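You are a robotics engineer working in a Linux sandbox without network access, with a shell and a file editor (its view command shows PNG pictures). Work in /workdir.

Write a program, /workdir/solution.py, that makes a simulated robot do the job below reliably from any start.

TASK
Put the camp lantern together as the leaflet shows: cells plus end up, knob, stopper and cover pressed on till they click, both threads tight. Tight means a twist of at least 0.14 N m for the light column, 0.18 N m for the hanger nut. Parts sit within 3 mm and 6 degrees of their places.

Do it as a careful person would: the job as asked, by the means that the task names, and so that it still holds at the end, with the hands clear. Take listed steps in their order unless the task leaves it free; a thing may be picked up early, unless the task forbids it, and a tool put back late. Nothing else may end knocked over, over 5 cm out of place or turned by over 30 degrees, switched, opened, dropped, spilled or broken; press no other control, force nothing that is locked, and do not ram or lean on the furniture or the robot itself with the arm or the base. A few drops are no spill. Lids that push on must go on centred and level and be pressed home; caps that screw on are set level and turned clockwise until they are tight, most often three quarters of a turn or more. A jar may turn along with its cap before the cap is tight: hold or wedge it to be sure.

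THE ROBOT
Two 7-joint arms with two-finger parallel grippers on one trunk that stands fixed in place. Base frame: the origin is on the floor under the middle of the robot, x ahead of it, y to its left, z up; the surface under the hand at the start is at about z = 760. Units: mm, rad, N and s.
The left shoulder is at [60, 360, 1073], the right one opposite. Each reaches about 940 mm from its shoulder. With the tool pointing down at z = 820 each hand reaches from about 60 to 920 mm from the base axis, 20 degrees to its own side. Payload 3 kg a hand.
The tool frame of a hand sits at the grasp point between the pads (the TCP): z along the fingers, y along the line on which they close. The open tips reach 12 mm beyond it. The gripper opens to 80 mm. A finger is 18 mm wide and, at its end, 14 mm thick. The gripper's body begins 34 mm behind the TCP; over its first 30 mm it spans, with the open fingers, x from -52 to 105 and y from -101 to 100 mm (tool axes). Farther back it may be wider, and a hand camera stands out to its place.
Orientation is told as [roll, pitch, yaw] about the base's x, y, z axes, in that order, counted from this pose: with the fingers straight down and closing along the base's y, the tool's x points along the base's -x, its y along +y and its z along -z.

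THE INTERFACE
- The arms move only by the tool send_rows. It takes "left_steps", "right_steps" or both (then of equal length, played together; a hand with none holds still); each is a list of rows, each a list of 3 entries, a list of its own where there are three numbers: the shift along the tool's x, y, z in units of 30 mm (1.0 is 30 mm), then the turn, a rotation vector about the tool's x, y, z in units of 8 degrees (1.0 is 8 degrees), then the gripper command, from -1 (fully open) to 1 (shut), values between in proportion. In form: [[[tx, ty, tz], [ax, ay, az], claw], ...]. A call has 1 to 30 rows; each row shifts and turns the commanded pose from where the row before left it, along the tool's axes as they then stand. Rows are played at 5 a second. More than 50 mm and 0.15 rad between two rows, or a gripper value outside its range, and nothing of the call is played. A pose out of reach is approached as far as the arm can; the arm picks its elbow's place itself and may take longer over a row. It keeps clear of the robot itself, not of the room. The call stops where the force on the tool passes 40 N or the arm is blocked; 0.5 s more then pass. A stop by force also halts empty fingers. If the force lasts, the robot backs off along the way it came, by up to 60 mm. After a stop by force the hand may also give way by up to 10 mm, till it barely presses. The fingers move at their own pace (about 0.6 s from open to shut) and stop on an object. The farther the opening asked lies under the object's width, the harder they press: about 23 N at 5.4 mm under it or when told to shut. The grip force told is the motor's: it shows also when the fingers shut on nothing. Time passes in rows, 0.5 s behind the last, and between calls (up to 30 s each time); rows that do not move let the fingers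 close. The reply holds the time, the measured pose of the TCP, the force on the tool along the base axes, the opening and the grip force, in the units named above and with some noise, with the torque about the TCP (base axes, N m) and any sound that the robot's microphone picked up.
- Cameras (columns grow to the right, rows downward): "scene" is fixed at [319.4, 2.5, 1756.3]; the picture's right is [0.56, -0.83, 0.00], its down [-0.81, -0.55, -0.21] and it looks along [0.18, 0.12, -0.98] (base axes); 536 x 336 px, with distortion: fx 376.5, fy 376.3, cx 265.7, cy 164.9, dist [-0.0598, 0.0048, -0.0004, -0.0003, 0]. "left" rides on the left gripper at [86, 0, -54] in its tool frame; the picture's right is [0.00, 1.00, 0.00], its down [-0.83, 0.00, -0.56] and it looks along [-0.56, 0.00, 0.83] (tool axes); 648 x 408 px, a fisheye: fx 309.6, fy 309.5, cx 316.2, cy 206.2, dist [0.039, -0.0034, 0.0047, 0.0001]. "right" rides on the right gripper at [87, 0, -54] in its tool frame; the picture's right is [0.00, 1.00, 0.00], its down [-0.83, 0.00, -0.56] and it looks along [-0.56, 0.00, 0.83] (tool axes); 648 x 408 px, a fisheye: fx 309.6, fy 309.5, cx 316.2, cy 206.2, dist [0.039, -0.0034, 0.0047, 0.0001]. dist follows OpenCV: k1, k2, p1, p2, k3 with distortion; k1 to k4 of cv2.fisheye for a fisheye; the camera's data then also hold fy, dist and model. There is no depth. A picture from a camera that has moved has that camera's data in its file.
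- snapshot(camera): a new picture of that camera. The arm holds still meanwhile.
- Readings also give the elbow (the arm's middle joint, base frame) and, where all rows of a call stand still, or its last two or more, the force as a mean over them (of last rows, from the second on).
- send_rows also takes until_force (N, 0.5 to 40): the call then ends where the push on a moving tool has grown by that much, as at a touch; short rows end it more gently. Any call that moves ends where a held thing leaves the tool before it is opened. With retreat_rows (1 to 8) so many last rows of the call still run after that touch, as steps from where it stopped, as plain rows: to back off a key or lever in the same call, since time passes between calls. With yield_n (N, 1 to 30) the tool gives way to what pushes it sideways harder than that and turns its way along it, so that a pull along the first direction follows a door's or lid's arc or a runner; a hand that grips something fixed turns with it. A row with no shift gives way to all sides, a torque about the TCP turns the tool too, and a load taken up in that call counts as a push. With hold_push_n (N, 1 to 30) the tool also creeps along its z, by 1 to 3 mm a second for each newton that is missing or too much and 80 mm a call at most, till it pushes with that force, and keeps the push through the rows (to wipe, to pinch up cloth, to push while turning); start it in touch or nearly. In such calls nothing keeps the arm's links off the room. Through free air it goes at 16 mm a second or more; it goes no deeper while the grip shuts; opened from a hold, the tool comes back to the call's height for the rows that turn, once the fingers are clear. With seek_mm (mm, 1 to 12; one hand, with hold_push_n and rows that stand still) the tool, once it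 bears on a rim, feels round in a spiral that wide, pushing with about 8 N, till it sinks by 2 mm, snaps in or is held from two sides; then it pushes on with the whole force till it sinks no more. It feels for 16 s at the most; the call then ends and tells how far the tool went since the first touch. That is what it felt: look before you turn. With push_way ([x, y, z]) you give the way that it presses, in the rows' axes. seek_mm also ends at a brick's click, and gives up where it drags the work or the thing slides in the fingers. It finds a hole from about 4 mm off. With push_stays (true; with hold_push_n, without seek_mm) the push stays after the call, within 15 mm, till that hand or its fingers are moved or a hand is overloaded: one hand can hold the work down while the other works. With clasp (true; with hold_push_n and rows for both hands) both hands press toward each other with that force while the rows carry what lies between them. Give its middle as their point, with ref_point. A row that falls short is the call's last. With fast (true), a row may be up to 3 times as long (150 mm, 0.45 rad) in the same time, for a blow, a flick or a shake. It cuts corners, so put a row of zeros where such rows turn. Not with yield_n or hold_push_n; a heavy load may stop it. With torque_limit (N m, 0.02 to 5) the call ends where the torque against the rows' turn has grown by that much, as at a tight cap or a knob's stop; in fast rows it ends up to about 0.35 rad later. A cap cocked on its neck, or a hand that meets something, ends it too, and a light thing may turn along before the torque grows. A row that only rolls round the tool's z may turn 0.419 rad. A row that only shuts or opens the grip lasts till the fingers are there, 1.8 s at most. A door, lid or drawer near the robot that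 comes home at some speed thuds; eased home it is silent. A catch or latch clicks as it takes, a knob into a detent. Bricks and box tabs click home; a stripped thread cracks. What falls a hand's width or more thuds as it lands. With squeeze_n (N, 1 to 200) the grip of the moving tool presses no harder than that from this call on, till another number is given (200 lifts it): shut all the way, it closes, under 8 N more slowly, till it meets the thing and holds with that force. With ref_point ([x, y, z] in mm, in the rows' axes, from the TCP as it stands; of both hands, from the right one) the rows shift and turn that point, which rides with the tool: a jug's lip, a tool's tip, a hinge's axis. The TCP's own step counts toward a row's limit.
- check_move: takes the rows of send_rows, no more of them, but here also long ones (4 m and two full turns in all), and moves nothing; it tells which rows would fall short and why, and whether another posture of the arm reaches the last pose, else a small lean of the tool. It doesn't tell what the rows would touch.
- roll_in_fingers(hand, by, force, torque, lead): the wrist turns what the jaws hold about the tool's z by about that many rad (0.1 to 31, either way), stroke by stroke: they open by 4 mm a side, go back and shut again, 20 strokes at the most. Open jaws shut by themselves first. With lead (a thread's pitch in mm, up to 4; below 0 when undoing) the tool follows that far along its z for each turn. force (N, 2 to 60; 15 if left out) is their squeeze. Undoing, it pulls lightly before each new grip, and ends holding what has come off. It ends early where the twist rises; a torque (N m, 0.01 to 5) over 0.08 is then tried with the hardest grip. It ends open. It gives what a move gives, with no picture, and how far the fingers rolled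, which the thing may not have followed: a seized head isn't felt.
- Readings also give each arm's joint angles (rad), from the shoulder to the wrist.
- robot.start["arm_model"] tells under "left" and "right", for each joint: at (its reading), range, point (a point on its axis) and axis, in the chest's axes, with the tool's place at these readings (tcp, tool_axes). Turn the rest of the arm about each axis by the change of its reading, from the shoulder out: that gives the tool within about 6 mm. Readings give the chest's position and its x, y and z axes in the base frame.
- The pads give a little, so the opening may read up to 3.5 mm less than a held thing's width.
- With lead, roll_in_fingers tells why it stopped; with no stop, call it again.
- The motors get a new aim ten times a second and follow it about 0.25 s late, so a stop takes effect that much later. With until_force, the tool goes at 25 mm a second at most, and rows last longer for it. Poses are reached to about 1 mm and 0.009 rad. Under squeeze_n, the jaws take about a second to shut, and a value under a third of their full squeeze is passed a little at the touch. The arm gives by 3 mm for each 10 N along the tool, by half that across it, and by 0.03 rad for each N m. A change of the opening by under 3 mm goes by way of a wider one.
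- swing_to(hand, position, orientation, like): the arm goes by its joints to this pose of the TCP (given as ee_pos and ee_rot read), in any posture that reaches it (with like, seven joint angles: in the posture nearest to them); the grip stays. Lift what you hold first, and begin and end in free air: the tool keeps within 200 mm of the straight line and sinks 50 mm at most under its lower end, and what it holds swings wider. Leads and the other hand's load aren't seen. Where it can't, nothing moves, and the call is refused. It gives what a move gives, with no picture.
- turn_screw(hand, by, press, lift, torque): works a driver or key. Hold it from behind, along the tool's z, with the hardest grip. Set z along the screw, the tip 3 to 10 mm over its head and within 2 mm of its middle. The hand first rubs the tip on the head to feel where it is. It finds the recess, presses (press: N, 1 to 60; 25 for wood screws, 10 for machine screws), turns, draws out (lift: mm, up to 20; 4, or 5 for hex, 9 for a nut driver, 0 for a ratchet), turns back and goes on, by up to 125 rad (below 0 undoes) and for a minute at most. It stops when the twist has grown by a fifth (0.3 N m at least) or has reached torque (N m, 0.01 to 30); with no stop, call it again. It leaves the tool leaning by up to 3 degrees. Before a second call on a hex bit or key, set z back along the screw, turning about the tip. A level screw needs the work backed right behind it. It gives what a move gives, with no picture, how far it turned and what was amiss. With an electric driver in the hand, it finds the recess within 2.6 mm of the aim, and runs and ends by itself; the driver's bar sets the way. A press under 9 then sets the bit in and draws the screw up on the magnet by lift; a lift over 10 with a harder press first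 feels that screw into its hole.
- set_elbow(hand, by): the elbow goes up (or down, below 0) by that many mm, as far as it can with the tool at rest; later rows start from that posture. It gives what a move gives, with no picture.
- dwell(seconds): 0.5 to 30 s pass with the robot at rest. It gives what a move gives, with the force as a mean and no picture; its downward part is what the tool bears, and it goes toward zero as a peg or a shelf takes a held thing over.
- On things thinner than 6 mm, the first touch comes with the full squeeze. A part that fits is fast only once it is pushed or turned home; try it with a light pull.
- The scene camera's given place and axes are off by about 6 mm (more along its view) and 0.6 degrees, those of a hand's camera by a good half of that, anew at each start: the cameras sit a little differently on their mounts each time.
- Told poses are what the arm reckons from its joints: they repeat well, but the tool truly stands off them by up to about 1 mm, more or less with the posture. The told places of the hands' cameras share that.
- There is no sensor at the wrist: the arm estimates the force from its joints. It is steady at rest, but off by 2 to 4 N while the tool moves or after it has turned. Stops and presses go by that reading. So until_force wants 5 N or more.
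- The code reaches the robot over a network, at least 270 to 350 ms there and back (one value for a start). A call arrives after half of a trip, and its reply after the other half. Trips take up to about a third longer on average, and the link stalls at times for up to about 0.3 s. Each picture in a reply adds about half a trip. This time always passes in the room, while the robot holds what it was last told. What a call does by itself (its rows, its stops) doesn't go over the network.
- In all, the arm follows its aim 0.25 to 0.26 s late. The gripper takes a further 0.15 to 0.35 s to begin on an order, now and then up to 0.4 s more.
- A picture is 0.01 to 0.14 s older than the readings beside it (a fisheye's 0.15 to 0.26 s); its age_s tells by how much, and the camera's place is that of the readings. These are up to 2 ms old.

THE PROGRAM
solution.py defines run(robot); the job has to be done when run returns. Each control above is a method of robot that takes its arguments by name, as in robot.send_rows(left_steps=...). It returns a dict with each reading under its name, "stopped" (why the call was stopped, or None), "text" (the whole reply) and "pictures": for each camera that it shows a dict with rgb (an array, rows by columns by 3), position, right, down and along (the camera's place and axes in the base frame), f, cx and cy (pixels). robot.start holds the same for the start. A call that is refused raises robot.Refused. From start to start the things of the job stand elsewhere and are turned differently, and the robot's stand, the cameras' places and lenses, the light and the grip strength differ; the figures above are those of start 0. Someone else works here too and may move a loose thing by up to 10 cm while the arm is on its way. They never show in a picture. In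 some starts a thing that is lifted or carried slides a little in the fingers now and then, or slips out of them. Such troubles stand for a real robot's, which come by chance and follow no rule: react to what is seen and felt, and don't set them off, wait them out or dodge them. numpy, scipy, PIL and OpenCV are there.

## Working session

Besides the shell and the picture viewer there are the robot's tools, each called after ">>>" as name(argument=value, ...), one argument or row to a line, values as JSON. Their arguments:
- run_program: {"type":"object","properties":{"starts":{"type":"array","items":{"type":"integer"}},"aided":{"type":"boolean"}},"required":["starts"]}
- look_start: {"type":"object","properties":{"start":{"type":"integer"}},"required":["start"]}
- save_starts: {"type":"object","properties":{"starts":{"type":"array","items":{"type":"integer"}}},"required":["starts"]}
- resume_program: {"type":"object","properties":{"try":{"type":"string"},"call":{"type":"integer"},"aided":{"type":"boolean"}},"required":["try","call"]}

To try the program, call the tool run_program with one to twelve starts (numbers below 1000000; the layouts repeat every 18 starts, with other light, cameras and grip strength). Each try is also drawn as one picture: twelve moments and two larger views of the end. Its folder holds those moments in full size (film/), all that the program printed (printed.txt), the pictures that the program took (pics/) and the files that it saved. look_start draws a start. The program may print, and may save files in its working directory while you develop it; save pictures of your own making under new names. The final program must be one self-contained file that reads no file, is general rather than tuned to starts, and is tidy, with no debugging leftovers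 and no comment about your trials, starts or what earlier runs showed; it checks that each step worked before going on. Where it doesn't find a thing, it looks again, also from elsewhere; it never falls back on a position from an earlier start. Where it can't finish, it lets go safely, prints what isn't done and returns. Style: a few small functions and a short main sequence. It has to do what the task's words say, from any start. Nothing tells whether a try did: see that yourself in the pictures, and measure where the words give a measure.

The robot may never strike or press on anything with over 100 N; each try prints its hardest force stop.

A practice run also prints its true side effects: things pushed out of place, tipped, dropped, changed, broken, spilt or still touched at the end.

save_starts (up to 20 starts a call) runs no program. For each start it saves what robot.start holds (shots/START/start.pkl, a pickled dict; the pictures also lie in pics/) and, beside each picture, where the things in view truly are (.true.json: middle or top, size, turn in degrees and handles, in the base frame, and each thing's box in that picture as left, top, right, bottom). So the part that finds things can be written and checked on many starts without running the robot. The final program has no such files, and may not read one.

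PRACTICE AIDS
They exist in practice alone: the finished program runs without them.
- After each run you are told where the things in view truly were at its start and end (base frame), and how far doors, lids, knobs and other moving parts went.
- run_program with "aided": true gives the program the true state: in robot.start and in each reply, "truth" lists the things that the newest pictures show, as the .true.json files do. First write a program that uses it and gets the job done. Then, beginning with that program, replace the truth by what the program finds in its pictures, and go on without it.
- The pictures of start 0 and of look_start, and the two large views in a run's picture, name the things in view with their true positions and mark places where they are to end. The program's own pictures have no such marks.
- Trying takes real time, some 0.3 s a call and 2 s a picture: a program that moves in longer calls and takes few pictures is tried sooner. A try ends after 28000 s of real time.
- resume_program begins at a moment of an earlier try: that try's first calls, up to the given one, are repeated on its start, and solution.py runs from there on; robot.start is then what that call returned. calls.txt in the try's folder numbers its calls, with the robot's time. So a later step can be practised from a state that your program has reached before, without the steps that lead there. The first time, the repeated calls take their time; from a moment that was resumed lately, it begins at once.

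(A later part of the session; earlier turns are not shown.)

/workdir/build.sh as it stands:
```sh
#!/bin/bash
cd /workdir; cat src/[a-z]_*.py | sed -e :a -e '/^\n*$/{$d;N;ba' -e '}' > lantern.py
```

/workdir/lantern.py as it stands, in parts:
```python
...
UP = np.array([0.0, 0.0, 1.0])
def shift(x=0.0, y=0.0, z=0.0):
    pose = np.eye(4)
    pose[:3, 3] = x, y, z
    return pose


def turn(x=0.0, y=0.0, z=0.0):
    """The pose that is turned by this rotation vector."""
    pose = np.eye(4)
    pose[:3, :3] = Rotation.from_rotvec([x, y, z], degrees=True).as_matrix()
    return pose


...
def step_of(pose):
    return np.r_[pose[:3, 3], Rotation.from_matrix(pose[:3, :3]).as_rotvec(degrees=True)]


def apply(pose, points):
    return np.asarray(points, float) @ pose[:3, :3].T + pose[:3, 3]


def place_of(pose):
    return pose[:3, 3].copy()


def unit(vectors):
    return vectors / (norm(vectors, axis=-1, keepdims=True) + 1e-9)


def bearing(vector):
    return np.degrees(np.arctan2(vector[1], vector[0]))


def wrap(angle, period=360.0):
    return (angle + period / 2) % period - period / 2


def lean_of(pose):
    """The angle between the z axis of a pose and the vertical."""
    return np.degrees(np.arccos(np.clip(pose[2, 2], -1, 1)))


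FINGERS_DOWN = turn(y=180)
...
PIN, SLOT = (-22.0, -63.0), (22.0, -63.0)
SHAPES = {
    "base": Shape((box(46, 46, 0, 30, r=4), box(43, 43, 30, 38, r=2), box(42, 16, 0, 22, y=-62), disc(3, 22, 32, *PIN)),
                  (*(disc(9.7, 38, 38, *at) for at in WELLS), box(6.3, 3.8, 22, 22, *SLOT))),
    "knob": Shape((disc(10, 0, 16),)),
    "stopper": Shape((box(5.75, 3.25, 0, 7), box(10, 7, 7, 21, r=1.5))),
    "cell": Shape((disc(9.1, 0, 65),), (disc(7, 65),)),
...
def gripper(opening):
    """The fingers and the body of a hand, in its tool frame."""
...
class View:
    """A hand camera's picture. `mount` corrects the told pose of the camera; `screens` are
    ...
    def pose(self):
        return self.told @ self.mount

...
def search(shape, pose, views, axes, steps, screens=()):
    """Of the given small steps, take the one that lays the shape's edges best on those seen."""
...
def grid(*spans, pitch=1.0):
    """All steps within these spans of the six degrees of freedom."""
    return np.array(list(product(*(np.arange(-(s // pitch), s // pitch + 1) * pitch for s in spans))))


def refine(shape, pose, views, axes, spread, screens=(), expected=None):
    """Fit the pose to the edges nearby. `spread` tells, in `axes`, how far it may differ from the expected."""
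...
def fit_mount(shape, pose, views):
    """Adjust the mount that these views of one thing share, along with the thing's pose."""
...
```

View /workdir/v/a.png

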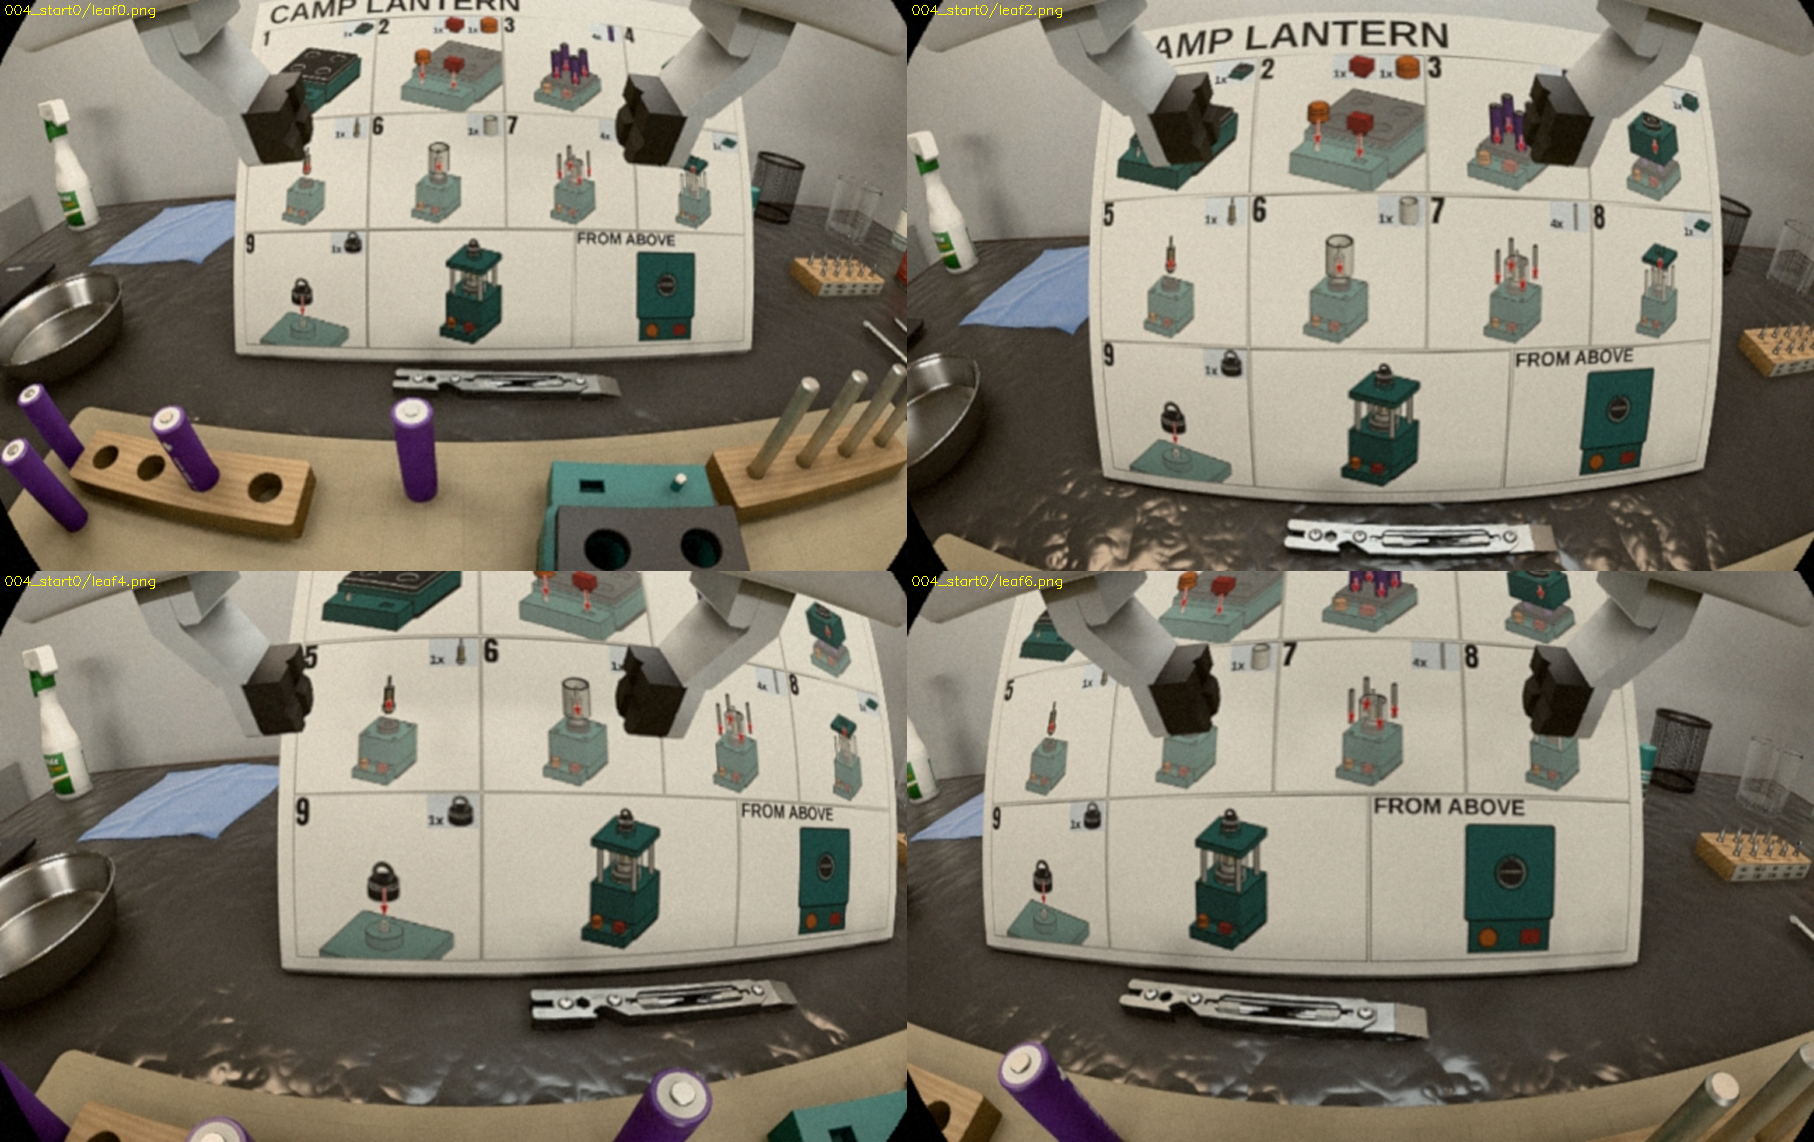

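```bash
cd /workdir && cat > src/d_arm.py <<'E'
# ---------------------------------------------------------------- the arms

class Arm:
    """An arm with its hand and camera. `aim` is the commanded pose and `pose` the measured one."""

    def __init__(self, robot, side):
        self.robot, self.side, self.sign = robot, side, {"left": 1, "right": -1}[side]
        self.shoulder = np.array([60.0, 360.0 * self.sign, 1073.0])
        self.mount, self.claw = np.eye(4), -1.0
        self.note(robot.start)
        self.aim = self.pose

    def note(self, reply):
        def reading(name):
            return reply[f"{self.side}_{name}"]
        angles = Rotation.from_euler("xyz", reading("ee_rot")).as_rotvec(degrees=True)
        self.pose = shift(*reading("ee_pos")) @ turn(*angles) @ FINGERS_DOWN
        self.width, self.force = reading("width"), np.array(reading("ft_force"))
        self.stopped, self.text = reply["stopped"], reply["text"]

    def easy_heading(self, place):
        """The heading of the tool at which the wrist is in the middle of its range."""
        return bearing(place - self.shoulder) - 45 * self.sign

    def split(self, pose):
        """A pose as six numbers that can be blended: place, lean, and heading within the wrist's range."""
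        lean = unit(np.cross(-UP, pose[:3, 2])) * lean_of(pose @ FINGERS_DOWN)
        heading, easy = bearing((turn(*-lean) @ pose @ FINGERS_DOWN)[:2, 0]), self.easy_heading(place_of(pose))
        return np.r_[place_of(pose), lean[:2], easy + wrap(heading - easy)]

    def strain(self, pose):
        """How near a pose is to the limits of arm and wrist: 0 is easy, 1 is out of reach."""
        x, y, z = apply(inv(pose), self.shoulder)
        stretch = np.hypot(np.hypot(x, y) - 88, z + 207)
        roll = abs(self.split(pose)[5] - self.easy_heading(place_of(pose)))
        return max((stretch - 600) / 112, (roll - 90) / 60, 0)

    def rows(self, goals, stride):
        rows, here = [], self.aim
        for goal in goals:
            start, way = self.split(here), self.split(goal) - self.split(here)
            count = int(max(norm(way[:3]) / stride, (norm(way[3:5]) + abs(way[5])) / 8.4)) + 1
            for blend in start + np.outer(np.arange(1, count + 1) / count, way):
                there = shift(*blend[:3]) @ turn(*blend[3:5]) @ turn(z=blend[5]) @ FINGERS_DOWN
                step, here = step_of(inv(here) @ there), there
                rows.append([(step[:3] / 30).tolist(), (step[3:] / 8).tolist(), self.claw])
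        return rows

    def play(self, rows, **options):
        """Play rows, in as many calls as it takes. False if they were stopped."""
        for first in range(0, len(rows), 30):
            self.note(self.robot.send_rows(**{self.side + "_steps": rows[first:first + 30]}, **options))
            if self.stopped:
                self.aim = self.pose
                return False
        return True

    def move(self, *goals, stride=48.0, **options):
        rows, self.aim = self.rows(goals, stride), goals[-1]
        return self.play(rows, **options)

    def stand(self, count=1, **options):
        return self.play([[[0, 0, 0], [0, 0, 0], self.claw]] * count, **options)

    def open(self, width):
        self.claw = 1 - min(width, 80) / 40
        self.stand()

    def look(self):
        picture = self.robot.snapshot(camera=self.side)["pictures"][self.side]
        return View(picture, self.mount, [(gripper(self.width), self.pose)])


def sight(point, heading, pitch, distance):
    """The pose of the tool from which its camera looks at a point."""
    return shift(*point) @ turn(z=heading) @ turn(y=pitch) @ FINGERS_DOWN @ shift(0.56 * distance - 86, 0, 54 - 0.83 * distance)


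E
./build.sh
cat > exp.py <<'E'
import sys,pickle; sys.path.insert(0,'/workdir')
from lantern import *
np.set_printoptions(suppress=True,precision=2,linewidth=200)
NAMES={'lantern base':'base','purple cell':'cell','frosted globe':'globe','guard rod':'rod','lantern roof':'roof','dimmer knob':'knob','port stopper':'stopper','battery cover':'cover','light column':'column','hanger nut':'nut'}
def pp(T): return f'{np.round(T[:3,3],1)} yaw {bearing(T[:2,0]):.1f} lean {lean_of(T):.1f}'
def truth(robot,cam='scene'):
    out={}
    for t in robot.snapshot(camera=cam)['truth']:
        if t['name'] not in NAMES: continue
        T=shift(*t['centre'][:2],t['foot_top_z'][0])@turn(z=t['yaw'])
        if t['name']=='lantern base': T=T@shift(y=16)
        out.setdefault(NAMES[t['name']],[]).append(T)
    return out
def show(a,tag):
    ex=[l for l in a.text.split('\n') if not l.startswith(('left_','right_','chest','time','left joints','right joints'))]
    print('  ',tag,a.text.split('\n')[0][:40] if 0 else '',[l for l in a.text.split('\n') if l.startswith('time')],pp(a.pose@FINGERS_DOWN),'err',step_of(a.pose@inv(a.aim))[3:],place_of(a.pose)-place_of(a.aim),'F',a.force,'w',a.width,ex)
GRIP={'knob':(14,20),'stopper':(21,20),'cell':(58,18),'cover':(72,49),'column':(63,20),'globe':(72,57),'rod':(79,10),'roof':(26.5,33),'nut':(14,28)}
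N=[0]
def look(a,tag):
    v=a.look();N[0]+=1
    pickle.dump((v.rgb.astype(np.uint8),v.told,v.focal,v.centre,v.lens,a.mount.copy(),a.pose,a.width),open(f'v{N[0]:03d}_{tag}.pkl','wb'));return v
def travel(a,goal,z=960):
    up=lambda p: shift(z=max(0,z-p[2,3]))@p
    a.move(up(a.aim),up(goal),goal)
def calibrate(a,name,T):
    c=apply(T,[0,0,SHAPES[name].solids[0].z1]);e=a.easy_heading(c);vs=[]
    for h,p in ((100,0),(35,25),(-30,-5),(-100,15)):
        a.move(sight(c,e+h*a.sign,p,190));vs.append(look(a,'cal'));show(a,'cal')
    for v in vs[:1]: T,_=search(SHAPES[name],T,vs,T,grid(4,4,3,0,0,2))
    f=fit_mount(SHAPES[name],T,vs);print('mount',a.side,step_of(a.mount),pp(f.pose),f.support)
def pick(a,name,T,heading,z=960):
    S=SHAPES[name];h,w=GRIP[name];top=max(s.z1 for s in S.solids)+(19 if name=='nut' else 0)
    G=lambda T: shift(*apply(T,[0,0,h]))@turn(z=heading(T))@FINGERS_DOWN
    a.claw=-1
    travel(a,shift(z=110)@G(T),z);v1=look(a,name+'1')
    T,_=search(S,T,[v1],T,grid(4,4,0,0,0,0 if name not in('cover','roof','stopper') else 3))
    T=refine(S,T,[v1],T,[5,5,1,1,1,5]).pose
    a.claw=1-min(w+14,80)/40
    a.move(shift(z=max(top-h,0)+24)@G(T));v2=look(a,name+'2')
    f=refine(S,T,[v1,v2],T,[5,5,1,1,1,5]);T=f.pose;print(name,'at',pp(T),f.support)
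    a.move(G(T),stride=10,until_force=15);show(a,'at grip')
    a.claw=1;a.stand();show(a,'shut');held=inv(a.pose)@T
    held[1,3]=0
    a.move(shift(z=30)@a.aim,stride=15)
    return held
def hover(a,name,held,L,lantern,target,z=960,off=0):
    """target(L): pose of the part just above its rim"""
    goal=lambda: target(L)@inv(held)
    travel(a,shift(z=15)@goal()@shift(x=-off),z);v=look(a,name+'H');show(a,'hover')
    S=SHAPES[name];P=a.pose@held
    f=refine(S,P,[v],a.pose,[1,.3,.7,.3,2,.3]);print('held',step_of(inv(a.pose)@f.pose@inv(held)),f.support,f.count);held=inv(a.pose)@f.pose
    g=refine(lantern,L,[v],L,[3,3,.3,.1,.1,3],[(S.solids,f.pose)]);print('lantern',pp(g.pose),step_of(inv(L)@g.pose),g.support,g.count);L=g.pose
    a.move(shift(z=3)@goal(),stride=10);show(a,'near')
    for k in range(2):
        e=place_of(goal())-place_of(a.pose);e[2]=0
        if norm(e)>.4: a.move(shift(*e)@a.aim);show(a,'corr');print('     left',(place_of(goal())-place_of(a.pose))[:2])
    return held,L
def rel(a,held,L): return step_of(inv(L)@a.pose@held)
E
cat > solution.py <<'E'
import sys; sys.path.insert(0,'/workdir')
from exp import *
def run(robot):
    Lf,R=Arm(robot,'left'),Arm(robot,'right')
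    t=truth(robot);print(t.keys())
    Lf.move(shift(350,450,1050)@FINGERS_DOWN)
    t={**truth(robot),**t}
    L=t['base'][0];B=SHAPES['base']
    calibrate(R,'base',L)
    v=look(R,'base');L=refine(B,L,[v],L,[3,3,.3,.1,.1,3]).pose;print('base',pp(L))
    a=R
    for name,at,rim,seat in (('knob',PIN,31,22),('stopper',SLOT,22,14.7)):
        T=t[name][0]
        hd=(lambda T:0) if name=='knob' else (lambda T:wrap(bearing(T[:2,0])+90,180))
        held=pick(a,name,T,hd)
        want=wrap(bearing(L[:2,0])+90,180)
        spin=wrap(want-bearing((shift(z=0)@inv(held)@FINGERS_DOWN)[:2,0])-bearing(L[:2,0]))
        if name=='stopper': spin=round(spin/180)*180
        held,L=hover(a,name,held,L,B,lambda L:L@shift(*at,rim)@turn(z=spin))
        for k,F in enumerate((6,12,25)):
            z=rel(a,held,L)[2]
            a.move(shift(z=seat-z-3)@a.aim,stride=2,until_force=F);show(a,f'push{F}');print('      rel',rel(a,held,L))
        a.stand(10,hold_push_n=25);show(a,'hold25');print('      rel',rel(a,held,L))
        look(a,name+'in')
        a.open(27);show(a,'open');a.move(shift(z=60)@a.aim,stride=15);look(a,name+'after')
    print([x for x in robot.snapshot(camera='right')['truth']])
E
```

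```text
(no output)
```

>>> run_program(
  starts=[1],
  aided=true,
)

```text
start 1: the program ran to its end; ended at 98 s after 55 calls; force stops 1, the hardest at 51 N; side effects: none; picture: runs/009_start1/film.png
truly, at the start (base frame, mm): lantern base middle [691.0, 59.0, 785.0], turned 117.0 degrees; purple cell middle [692.0, 347.0, 799.0], turned -90.0 degrees; purple cell middle [692.0, 309.0, 799.0], turned -90.0 degrees; purple cell middle [692.0, 271.0, 799.0], turned -90.0 degrees; purple cell middle [760.0, 161.0, 793.0], turned -78.0 degrees; frosted globe middle [603.0, 209.0, 803.0], turned -120.0 degrees; guard rod middle [692.0, -33.0, 808.0], turned -90.0 degrees; guard rod middle [692.0, -71.0, 808.0], turned -90.0 degrees; guard rod middle [692.0, -109.0, 808.0], turned -90.0 degrees; guard rod middle [692.0, -147.0, 808.0], turned -90.0 degrees; lantern roof middle [543.0, 89.0, 778.0], turned -69.0 degrees; dimmer knob middle [538.0, -201.0, 774.0], turned -105.0 degrees; port stopper middle [458.0, -37.0, 776.0], turned 62.0 degrees; battery cover middle [578.0, 377.0, 802.0], turned 42.0 degrees; light column middle [405.0, 119.0, 807.0], turned 42.0 degrees; hanger nut middle [452.0, 65.0, 783.0], turned 12.0 degrees
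truly, at the end (base frame, mm): lantern base middle [695.0, 62.0, 785.0], turned 118.0 degrees; purple cell middle [692.0, 347.0, 799.0], turned -90.0 degrees; purple cell middle [692.0, 309.0, 799.0], turned -90.0 degrees; purple cell middle [692.0, 271.0, 799.0], turned -90.0 degrees; purple cell middle [760.0, 161.0, 793.0], turned -78.0 degrees; frosted globe middle [603.0, 209.0, 803.0], turned -120.0 degrees; guard rod middle [692.0, -33.0, 808.0], turned -90.0 degrees; guard rod middle [692.0, -71.0, 808.0], turned -82.0 degrees; guard rod middle [692.0, -109.0, 808.0], turned -90.0 degrees; guard rod middle [692.0, -147.0, 808.0], turned -90.0 degrees; lantern roof middle [543.0, 89.0, 778.0], turned -68.0 degrees; dimmer knob middle [538.0, -201.0, 774.0], turned -105.0 degrees; port stopper middle [775.0, 136.0, 771.0], turned 22.0 degrees; battery cover middle [578.0, 377.0, 802.0], turned 42.0 degrees; light column middle [405.0, 119.0, 807.0], turned 42.0 degrees; hanger nut middle [452.0, 65.0, 783.0], turned 12.0 degrees
 the hardest at 51 N']
      rel [ 21.86 -50.97  38.66  -2.49   0.03  -2.6 ]
   open  ['time: 95.3'] [713.7  95.8 816. ] yaw 24.9 lean 1.9 err [ 0.   -0.    0.06] [0.9 0.4 0. ] F [-0.5 -0.9  0. ] w 27.3 ['stops so far: 1, the hardest at 51 N']
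[{'name': 'lantern base', 'centre': [695.0, 62.0, 785.0], 'size': [92.0, 124.0, 38.0], 'yaw': 118.0, 'tilt': 0, 'foot_top_z': [766.0, 804.0]}, {'name': 'purple cell', 'centre': [692.0, 347.0, 799.0], 'size': [18.0, 18.0, 66.0], 'yaw': -90.0, 'tilt': 0, 'foot_top_z': [766.0, 831.0]}, {'name': 'purple cell', 'centre': [692.0, 309.0, 799.0], 'size': [18.0, 18.0, 66.0], 'yaw': -90.0, 'tilt': 0, 'foot_top_z': [766.0, 831.0]}, {'name': 'purple cell', 'centre': [692.0, 271.0, 799.0], 'size': [18.0, 18.0, 66.0], 'yaw': -90.0, 'tilt': 0, 'foot_top_z': [766.0, 831.0]}, {'name': 'purple cell', 'centre': [760.0, 161.0, 793.0], 'size': [18.0, 18.0, 66.0], 'yaw': -78.0, 'tilt': 0, 'foot_top_z': [760.0, 825.0]}, {'name': 'frosted globe', 'centre': [603.0, 209.0, 803.0], 'size': [57.0, 57.0, 74.0], 'yaw': -120.0, 'tilt': 0, 'foot_top_z': [766.0, 840.0]}, {'name': 'guard rod', 'centre': [692.0, -33.0, 808.0], 'size': [10.0, 10.0, 85.0], 'yaw': -90.0, 'tilt': 0, 'foot_top_z': [766.0, 851.0]}, {'name': 'guard rod', 'centre': [692.0, -71.0, 808.0], 'size': [10.0, 10.0, 85.0], 'yaw': -82.0, 'tilt': 0, 'foot_top_z': [766.0, 851.0]}, {'name': 'guard rod', 'centre': [692.0, -109.0, 808.0], 'size': [10.0, 10.0, 85.0], 'yaw': -90.0, 'tilt': 0, 'foot_top_z': [766.0, 851.0]}, {'name': 'guard rod', 'centre': [692.0, -147.0, 808.0], 'size': [10.0, 10.0, 85.0], 'yaw': -90.0, 'tilt': 0, 'foot_top_z': [766.0, 851.0]}, {'name': 'lantern roof', 'centre': [543.0, 89.0, 778.0], 'size': [92.0, 92.0, 25.0], 'yaw': -68.0, 'tilt': 0, 'foot_top_z': [766.0, 791.0]}, {'name': 'dimmer knob', 'centre': [538.0, -201.0, 774.0], 'size': [20.0, 20.0, 16.0], 'yaw': -105.0, 'tilt': 0, 'foot_top_z': [766.0, 782.0]}, {'name': 'port stopper', 'centre': [775.0, 136.0, 771.0], 'size': [20.0, 14.0, 21.0], 'yaw': 22.0, 'tilt': 90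, 'foot_top_z': [760.0, 782.0]}, {'name': 'battery cover', 'centre': [578.0, 377.0, 802.0], 'size': [92.0, 92.0, 72.0], 'yaw': 42.0, 'tilt': 0, 'foot_top_z': [766.0, 838.0]}, {'name': 'light column', 'centre': [405.0, 119.0, 807.0], 'size': [26.0, 26.0, 94.0], 'yaw': 42.0, 'tilt': 0, 'foot_top_z': [760.0, 854.0]}, {'name': 'hanger nut', 'centre': [452.0, 65.0, 783.0], 'size': [28.0, 28.0, 34.0], 'yaw': 12.0, 'tilt': 0, 'foot_top_z': [766.0, 800.0]}]
```

```bash
cd /workdir && cat runs/009_start1/printed.txt | cut -c1-330; cat runs/009_start1/calls.txt | cut -c1-150
```

```text
dict_keys(['base', 'cell', 'globe', 'rod', 'roof', 'knob', 'stopper', 'cover', 'column', 'nut'])
   cal  ['time: 6.3'] [657.1  59.9 899.6] yaw -21.0 lean 0.4 err [-0.18  0.32  0.3 ] [-0.63  0.76 -0.1 ] F [ 0.  -0.6  0.6] w 80.1 []
   cal  ['time: 9.1'] [679.4  65.2 899.2] yaw 16.6 lean 14.6 err [  0.72 -13.42 -24.89] [-15.65  -4.05   0.59] F [ 0.6 -0.9  0.9] w 80.1 ['right hand out of reach, approached as far as the arm can: row 7 (row 7: the arm is stretched; short by 3.0 mm and 0.052 rad)']
   cal  ['time: 12.9'] [652.5  27.9 894.2] yaw 84.8 lean 14.1 err [  0.39 -13.7  -24.86] [-33.67   3.97  -3.33] F [ 0.1  1.  -0.8] w 80.1 []
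   cal  ['time: 16.4'] [648.6  60.1 895.7] yaw 152.2 lean 27.9 err [  0.34 -13.28 -25.01] [-21.01   8.21  -5.75] F [ 0.6 -2.5 -1.7] w 80.1 []
mount right [ 0.02 -1.7  -0.41 -0.4   0.14 -0.04] [676.7  51.6 766.8] yaw 117.2 lean 0.1 0.842964843644224
base [676.6  52.  766.6] yaw 117.3 lean 0.0
knob at [ 538.4 -202.6  766.4] yaw -105.0 lean 0.9 0.7230349958889069
   at grip  ['time: 27.5'] [ 444.8 -118.9  781.6] yaw -25.3 lean 12.7 err [-0.  0.  0.] [0. 0. 0.] F [-0.8 -0.5 -0.3] w 33.6 ['stops so far: 1, the hardest at 51 N', "stopped in row 1 (right hand): the force on the tool changed by as much as was asked; the commanded pose now lies on the row's line, as far along as the tool got"]
   shut  ['time: 28.9'] [ 444.8 -118.2  781.4] yaw -25.4 lean 13.0 err [ 0.15 -0.33 -0.05] [ 0.   0.7 -0.2] F [ 0.2  0.7 -0.9] w 0.0 ['stops so far: 1, the hardest at 51 N']
   hover  ['time: 34.3'] [636.7   4.7 828.6] yaw 27.2 lean 12.4 err [ 0.02 -0.33 -0.15] [-0.4   0.47  1.17] F [-0.3  0.5 -1.4] w 0.0 ['stops so far: 1, the hardest at 51 N']
held [-0.01  0.11 -0.02 -0.04 -0.13 -0.22] 0.45864761158424827 56
lantern [676.5  51.7 766.5] yaw 117.2 lean 0.0 [-0.14  0.21 -0.04 -0.01  0.01 -0.15] 0.853507573061185 317
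   near  ['time: 36.0'] [636.6   4.4 816.3] yaw 27.1 lean 12.4 err [ 0.08 -0.44  0.11] [-0.29  0.38  0.94] F [ 0.3 -0.3 -0.4] w 0.0 ['stops so far: 1, the hardest at 51 N']
   corr  ['time: 37.0'] [636.7   3.6 816.2] yaw 27.1 lean 12.4 err [ 0.08 -0.44  0.11] [-0.47 -0.03  0.84] F [ 0.3  0.3 -1.3] w 0.0 ['stops so far: 1, the hardest at 51 N']
     left [0.19 0.42]
   corr  ['time: 38.0'] [636.7   3.6 816.2] yaw 27.1 lean 12.4 err [ 0.08 -0.44  0.11] [-0.66 -0.45  0.84] F [ 0.1  0.3 -1.4] w 0.0 ['stops so far: 1, the hardest at 51 N']
     left [0.19 0.42]
   push6  ['time: 40.3'] [637.3   4.  806.8] yaw 27.1 lean 12.4 err [ 0.  0. -0.] [0. 0. 0.] F [ 0.7 -0.7  1.8] w 0.0 ['stops so far: 1, the hardest at 51 N', "stopped in row 7 (right hand): the force on the tool changed by as much as was asked; the commanded pose now lies on the row's line, as far along as the tool got"]
      rel [ -22.02  -63.46   26.34   -0.25   -0.62 -169.47]
   push12  ['time: 42.1'] [637.4   3.8 806.8] yaw 27.1 lean 12.4 err [ 0.  0. -0.] [0. 0. 0.] F [-0.8 -0.6  0.9] w 0.0 ['stops so far: 1, the hardest at 51 N', "stopped in row 4 (right hand): the force on the tool changed by as much as was asked; the commanded pose now lies on the row's line, as far along as the tool got"]
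      rel [ -22.24  -63.46   26.34   -0.25   -0.62 -169.47]
   push25  ['time: 43.7'] [637.4   3.9 806.4] yaw 26.9 lean 12.7 err [ 0.06 -0.36 -0.2 ] [0.   0.1  6.94] F [-5.1 -5.3 14.7] w 0.0 ['stops so far: 1, the hardest at 51 N']
      rel [ -22.59  -63.6    26.66   -0.46   -1.12 -169.66]
   hold25  ['time: 46.5'] [639.2   6.8 781.2] yaw 26.9 lean 12.8 err [ 0.51 -0.13 -0.14] [  1.8    3.   -18.26] F [-13.7  -9.5  19.9] w 0.0 ['stops so far: 1, the hardest at 51 N']
      rel [ -20.61  -66.52    1.48    0.28   -1.19 -169.61]
   open  ['time: 48.9'] [639.4   7.7 781.5] yaw 26.6 lean 12.9 err [ 0.53 -0.18 -0.43] [  2.     3.9  -17.96] F [-2.8  0.2  1.2] w 26.9 ['stops so far: 1, the hardest at 51 N']
stopper at [457.1 -37.  767.1] yaw 62.0 lean 1.8 0.7277942504334662
   at grip  ['time: 58.5'] [461.3 -32.  778.2] yaw -28.5 lean 0.2 err [-0.  0.  0.] [0. 0. 0.] F [ 0.  -0.4  0.9] w 33.6 ['stops so far: 1, the hardest at 51 N', "stopped in row 3 (right hand): the force on the tool changed by as much as was asked; the commanded pose now lies on the row's line, as far along as the tool got"]
   shut  ['time: 59.9'] [461.3 -31.9 778.2] yaw -28.0 lean 0.2 err [0.   0.   0.52] [0.  0.1 0. ] F [-0.6  0.2 -0.1] w 19.2 ['stops so far: 1, the hardest at 51 N']
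   hover  ['time: 64.8'] [710.9  95.1 959.9] yaw 25.0 lean 1.8 err [ 0.06 -0.12 -2.19] [-13.03  -5.77 145.27] F [-0.1 -0.5 -0.1] w 19.2 ['right hand out of reach, approached as far as the arm can: row 11 (row 11: the arm is stretched; short by 14.0 mm and 0.052 rad)', 'stops so far: 1, the hardest at 51 N']
held [-0.85  0.5  -0.64 -0.01 -2.3   0.02] 0.5592137234615943 62
lantern [677.2  52.9 766.7] yaw 117.5 lean 0.0 [ 0.65 -1.19  0.17 -0.    0.01  0.33] 0.4074208003904613 616
   near  ['time: 66.2'] [710.2  94.8 957.3] yaw 24.9 lean 2.0 err [ 1.   -1.97 -2.6 ] [-13.63  -6.62 155.08] F [-1.  -0.4 -0.5] w 19.2 ['right hand out of reach, approached as far as the arm can: row 1 (row 1: the arm is stretched; short by 4.0 mm and 0.017 rad)', 'stops so far: 1, the hardest at 51 N']
   corr  ['time: 67.5'] [710.3  94.9 957.4] yaw 24.9 lean 2.0 err [ 1.   -1.97 -2.6 ] [-27.16 -13.14 155.18] F [-0.4 -0.4 -0.1] w 19.2 ['right hand out of reach, approached as far as the arm can: row 1 (row 1: the arm is stretched; short by 15.0 mm and 0.0 rad)', 'stops so far: 1, the hardest at 51 N']
     left [13.53  6.52]
   corr  ['time: 68.5'] [710.3  94.9 957.3] yaw 24.9 lean 2.0 err [ 1.   -1.97 -2.6 ] [-40.69 -19.66 155.08] F [-0.4 -0.2  0.2] w 19.2 ['right hand out of reach, approached as far as the arm can: row 1 (row 1: the arm is stretched; short by 15.0 mm and 0.0 rad)', 'stops so far: 1, the hardest at 51 N']
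     left [13.53  6.52]
   push6  ['time: 85.6'] [712.7  95.4 816. ] yaw 24.9 lean 1.9 err [ 0. -0.  0.] [0. 0. 0.] F [-0.4  0.2  0.6] w 19.2 ['stops so far: 1, the hardest at 51 N', "stopped in row 13 (right hand): the force on the tool changed by as much as was asked; the commanded pose now lies on the row's line, as far along as the tool got"]
      rel [ 21.82 -50.8   38.76  -2.32   0.03  -2.66]
   push12  ['time: 87.3'] [712.6  95.4 816. ] yaw 24.9 lean 1.9 err [ 0. -0.  0.] [0. 0. 0.] F [-0.5 -0.1  0.2] w 19.2 ['stops so far: 1, the hardest at 51 N', "stopped in row 5 (right hand): the force on the tool changed by as much as was asked; the commanded pose now lies on the row's line, as far along as the tool got"]
      rel [ 21.87 -50.71  38.76  -2.32   0.03  -2.66]
   push25  ['time: 89.8'] [712.8  95.4 816. ] yaw 24.9 lean 1.9 err [ 0. -0.  0.] [0. 0. 0.] F [-0.5 -0.4  2.5] w 19.2 ['stops so far: 1, the hardest at 51 N', "stopped in row 8 (right hand): the force on the tool changed by as much as was asked; the commanded pose now lies on the row's line, as far along as the tool got"]
      rel [ 21.77 -50.89  38.76  -2.32   0.03  -2.66]
   hold25  ['time: 92.6'] [712.8  95.5 815.9] yaw 24.9 lean 1.7 err [ 0.07 -0.16  0.06] [ 0.   0.1 -0.1] F [-10.2  -6.5  24.8] w 19.2 ['stops so far: 1, the hardest at 51 N']
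      rel [ 21.86 -50.97  38.66  -2.49   0.03  -2.6 ]
   open  ['time: 95.3'] [713.7  95.8 816. ] yaw 24.9 lean 1.9 err [ 0.   -0.    0.06] [0.9 0.4 0. ] F [-0.5 -0.9  0. ] w 27.3 ['stops so far: 1, the hardest at 51 N']
[{'name': 'lantern base', 'centre': [695.0, 62.0, 785.0], 'size': [92.0, 124.0, 38.0], 'yaw': 118.0, 'tilt': 0, 'foot_top_z': [766.0, 804.0]}, {'name': 'purple cell', 'centre': [692.0, 347.0, 799.0], 'size': [18.0, 18.0, 66.0], 'yaw': -90.0, 'tilt': 0, 'foot_top_z': [766.0, 831.0]}, {'name': 'purple cell', 'centre': [692.0, 309.
1 0.2 s snapshot
2 3.5 s send_rows
3 3.8 s snapshot
4 6.3 s send_rows
5 6.6 s snapshot
6 9.1 s send_rows
7 9.4 s snapshot
8 12.9 s send_rows
9 13.2 s snapshot
10 16.4 s send_rows
11 16.7 s snapshot
12 17.4 s snapshot
13 23.9 s send_rows
14 24.2 s snapshot
15 25.8 s send_rows
16 26.1 s snapshot
17 27.5 s send_rows
18 28.9 s send_rows
19 30.3 s send_rows
20 34.3 s send_rows
21 34.6 s snapshot
22 36.0 s send_rows
23 37.0 s send_rows
24 38.0 s send_rows
25 40.3 s send_rows
26 42.1 s send_rows
27 43.7 s send_rows
28 46.5 s send_rows
29 46.8 s snapshot
30 48.9 s send_rows
31 50.7 s send_rows
32 51.0 s snapshot
33 54.8 s send_rows
34 55.1 s snapshot
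35 56.4 s send_rows
36 56.7 s snapshot
37 58.5 s send_rows
38 59.9 s send_rows
39 61.3 s send_rows
40 64.8 s send_rows
41 65.0 s snapshot
42 66.2 s send_rows
43 67.5 s send_rows
44 68.5 s send_rows
45 75.3 s send_rows
46 82.1 s send_rows
47 85.6 s send_rows
48 87.3 s send_rows
49 89.8 s send_rows
50 92.6 s send_rows
51 92.9 s snapshot
52 95.3 s send_rows
53 97.1 s send_rows
54 97.5 s snapshot
55 97.9 s snapshot
```

View /workdir/runs/009_start1/film.png

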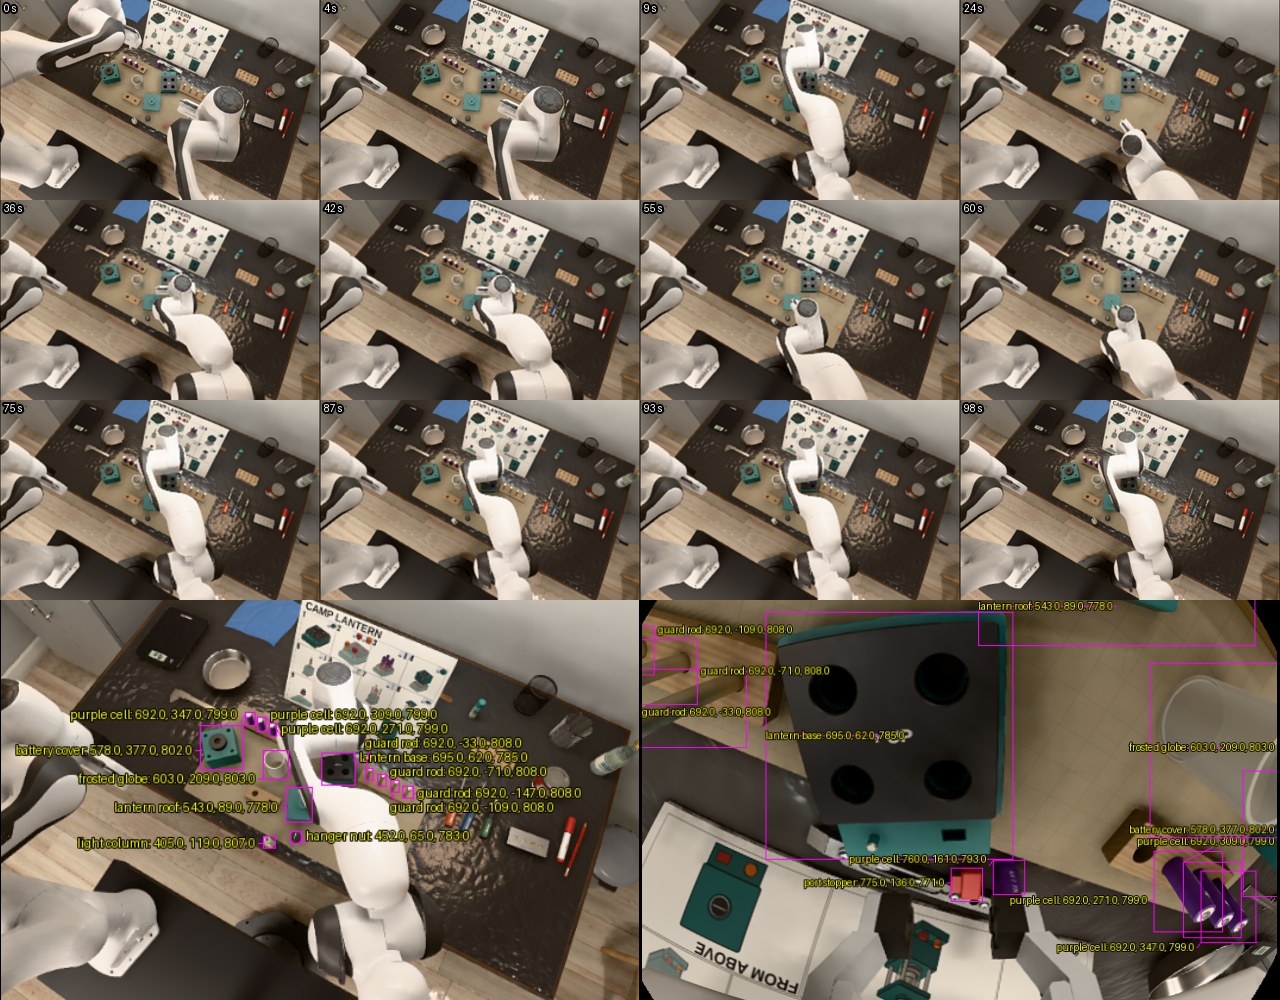

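```bash
cd /workdir && python - <<'E'
import re
s=open('src/d_arm.py').read()
s=s.replace('''"""An arm with its hand and camera. `aim` is the commanded pose and `pose` the measured one."""''','''"""An arm with its hand and its camera."""''')
s=s.replace('''        self.note(robot.start)
        self.aim = self.pose
''','''        self.note(robot.start)
''')
s=s.replace("rows, here = [], self.aim","rows, here = [], self.pose")
s=s.replace('''            if self.stopped:
                self.aim = self.pose
                return False''','''            if self.stopped or "out of reach" in self.text:
                return False''')
s=s.replace('''        rows, self.aim = self.rows(goals, stride), goals[-1]
        return self.play(rows, **options)''','''        return self.play(self.rows(goals, stride), **options)''')
open('src/d_arm.py','w').write(s)
s=open('exp.py').read()
s=s.replace("""'err',step_of(a.pose@inv(a.aim))[3:],place_of(a.pose)-place_of(a.aim),""","")
s=s.replace("a.aim","a.pose")
s=s.replace("""    print('  ',tag,a.text.split('\\n')[0][:40] if 0 else '',[l for l in a.text.split('\\n') if l.startswith('time')]""","""    ex=[l for l in ex if not l.startswith('stops so far')];print('  ',tag,[l for l in a.text.split('\\n') if l.startswith('time')][0]""")
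s=s.replace("""        a.move(sight(c,e+h*a.sign,p,190))""","""        while a.strain(sight(c,e+h*a.sign,p,190))>.9: p-=5
        a.move(sight(c,e+h*a.sign,p,190))""")
s=s.replace("""    for k in range(2):
        e=place_of(goal())-place_of(a.pose);e[2]=0
        if norm(e)>.4: a.move(shift(*e)@a.pose);show(a,'corr');print('     left',(place_of(goal())-place_of(a.pose))[:2])""","""    for k in range(3):
        e=step_of(inv(target(L))@a.pose@held);print('     off',e)
        if norm(e[:2])<.3 or k==2: break
        a.move(shift(z=2-k)@goal())""")
open('exp.py','w').write(s)
s=open('solution.py').read()
s=s.replace("Lf.move(shift(350,450,1050)@FINGERS_DOWN)","R.move(shift(350,-450,1050)@FINGERS_DOWN)").replace("calibrate(R,","calibrate(Lf,").replace("look(R,","look(Lf,").replace("a=R","a=Lf").replace("a.aim","a.pose").replace("camera='right'","camera='left'")
s=s.replace("hd=(lambda T:0)","hd=(lambda T:-60)").replace("wrap(bearing(T[:2,0])+90,180))","wrap(bearing(T[:2,0])+90+60,180)-60)")
s=s.replace("a.open(27)","a.move(shift(z=6)@a.pose);show(a,'relax');a.open(27)")
s=s.replace("print([x for x in robot.snapshot(camera='left')['truth']])","")
open('solution.py','w').write(s)
E
./build.sh
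```

```text
(no output)
```

>>> run_program(
  starts=[1],
  aided=true,
)

```text
start 1: the program ran to its end; ended at 83 s after 54 calls; force stops 0; side effects: none; picture: runs/010_start1/film.png
truly, at the start (base frame, mm): lantern base middle [691.0, 59.0, 785.0], turned 117.0 degrees; purple cell middle [692.0, 347.0, 799.0], turned -90.0 degrees; purple cell middle [692.0, 309.0, 799.0], turned -90.0 degrees; purple cell middle [692.0, 271.0, 799.0], turned -90.0 degrees; purple cell middle [760.0, 161.0, 793.0], turned -78.0 degrees; frosted globe middle [603.0, 209.0, 803.0], turned -120.0 degrees; guard rod middle [692.0, -33.0, 808.0], turned -90.0 degrees; guard rod middle [692.0, -71.0, 808.0], turned -90.0 degrees; guard rod middle [692.0, -109.0, 808.0], turned -90.0 degrees; guard rod middle [692.0, -147.0, 808.0], turned -90.0 degrees; lantern roof middle [543.0, 89.0, 778.0], turned -69.0 degrees; dimmer knob middle [538.0, -201.0, 774.0], turned -105.0 degrees; port stopper middle [458.0, -37.0, 776.0], turned 62.0 degrees; battery cover middle [578.0, 377.0, 802.0], turned 42.0 degrees; light column middle [405.0, 119.0, 807.0], turned 42.0 degrees; hanger nut middle [452.0, 65.0, 783.0], turned 12.0 degrees
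truly, at the end (base frame, mm): lantern base middle [691.0, 58.0, 785.0], turned 118.0 degrees; purple cell middle [692.0, 347.0, 799.0], turned -90.0 degrees; purple cell middle [692.0, 309.0, 799.0], turned -90.0 degrees; purple cell middle [692.0, 271.0, 799.0], turned -90.0 degrees; purple cell middle [760.0, 161.0, 793.0], turned -78.0 degrees; frosted globe middle [603.0, 209.0, 803.0], turned -120.0 degrees; guard rod middle [692.0, -33.0, 808.0], turned -90.0 degrees; guard rod middle [692.0, -71.0, 808.0], turned -90.0 degrees; guard rod middle [692.0, -109.0, 808.0], turned -90.0 degrees; guard rod middle [692.0, -147.0, 808.0], turned -90.0 degrees; lantern roof middle [543.0, 89.0, 778.0], turned -69.0 degrees; dimmer knob middle [743.0, 60.0, 797.0], turned -17.0 degrees; port stopper middle [722.0, 99.0, 792.0], turned 118.0 degrees; battery cover middle [578.0, 377.0, 802.0], turned 42.0 degrees; light column middle [405.0, 119.0, 807.0], turned 42.0 degrees; hanger nut middle [452.0, 65.0, 783.0], turned 12.0 degrees
6  1.7  -0.19 -0.03  0.11]
     off [-0.05  0.76  2.   -0.23 -0.15 -0.  ]
   push6 time: 39.5 [744.1  61.8 801.5] yaw 27.8 lean 1.7 F [1.9 2.3 2.3] w 19.2 ['heard: snap']
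      rel [ -21.78  -64.18   20.5    -0.22   -0.39 -135.2 ]
   push12 time: 40.5 [743.9  61.7 801.6] yaw 27.8 lean 1.8 F [-0.5  2.5  7. ] w 19.2 ['heard: pop']
      rel [ -21.77  -63.94   20.6    -0.19   -0.32 -135.2 ]
   push25 time: 41.5 [744.1  61.7 801.5] yaw 27.8 lean 1.8 F [-0.5  2.2  8. ] w 19.2 []
      rel [ -21.87  -64.12   20.5    -0.19   -0.32 -135.2 ]
   hold25 time: 44.3 [744.5  61.5 801.2] yaw 27.9 lean 1.4 F [-6.1  4.8 25.2] w 19.2 []
      rel [ -22.13  -64.5    20.2     0.06   -1.06 -135.09]
   relax time: 45.7 [744.3  61.5 801.4] yaw 27.9 lean 1.3 F [-2.4  0.3 15.7] w 19.2 []
   open time: 48.0 [743.8  61.3 802. ] yaw 27.9 lean 1.3 F [-0.4 -0.2  1.7] w 26.9 []
stopper at [458.2 -37.8 766.7] yaw 62.4 lean 0.8 0.8538187077072891
   at grip time: 57.9 [457.7 -38.  787.8] yaw -27.3 lean 0.2 F [-1.  -0.2  0.2] w 33.9 []
   shut time: 59.3 [457.9 -37.7 787.9] yaw -27.3 lean 0.2 F [0.  0.5 0.4] w 19.2 []
   hover time: 64.2 [723.4  99.  823.8] yaw 27.9 lean 0.6 F [ 0.   0.4 -1.5] w 19.2 []
held [-0.5   0.04 -0.24 -0.01 -1.88 -0.  ] 0.5307569901148478 42
lantern [677.7  50.3 766.8] yaw 118.2 lean 0.1 [-1.18 -0.19  0.61 -0.05  0.03  0.52] 0.6770765445426763 386
   near time: 66.7 [721.8  99.6 813.9] yaw 28.3 lean 2.8 F [-0.2  0.1 -1.3] w 19.2 []
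     off [ 0.52  0.33  4.03  0.18  0.12 -0.24]
     off [-0.56 -0.22  1.53  0.18  0.12  0.22]
     off [ 0.07 -0.87  1.63 -0.22 -0.17 -0.03]
   push6 time: 71.7 [722.7  99.9 802.5] yaw 28.6 lean 2.3 F [0.2 0.8 0.8] w 19.2 ['heard: snap', "stopped in row 6 (left hand): the force on the tool changed by as much as was asked; the commanded pose now lies on the row's line, as far along as the tool got"]
      rel [ 22.48 -63.78  14.64  -0.33  -0.17   0.03]
   push12 time: 72.9 [722.7  99.9 802.5] yaw 28.6 lean 2.2 F [0.3 1.9 5.3] w 19.2 []
      rel [ 22.46 -63.82  14.64  -0.45  -0.11   0.03]
   push25 time: 74.1 [722.7  99.9 802.5] yaw 28.5 lean 2.3 F [-5.   2.8 11.7] w 19.2 []
      rel [ 22.44 -63.78  14.64  -0.33  -0.05  -0.08]
   hold25 time: 76.9 [723.   99.7 802.4] yaw 28.5 lean 2.1 F [-9.4  5.4 25.5] w 19.2 []
      rel [ 22.14 -64.01  14.54  -0.51  -0.11  -0.08]
   relax time: 78.4 [723.2  99.6 802.5] yaw 28.5 lean 2.1 F [-5.1  3.7 15.4] w 19.2 []
   open time: 80.6 [723.2  99.6 802.5] yaw 28.5 lean 2.3 F [ 0.3  0.1 -0.2] w 27.3 []
```

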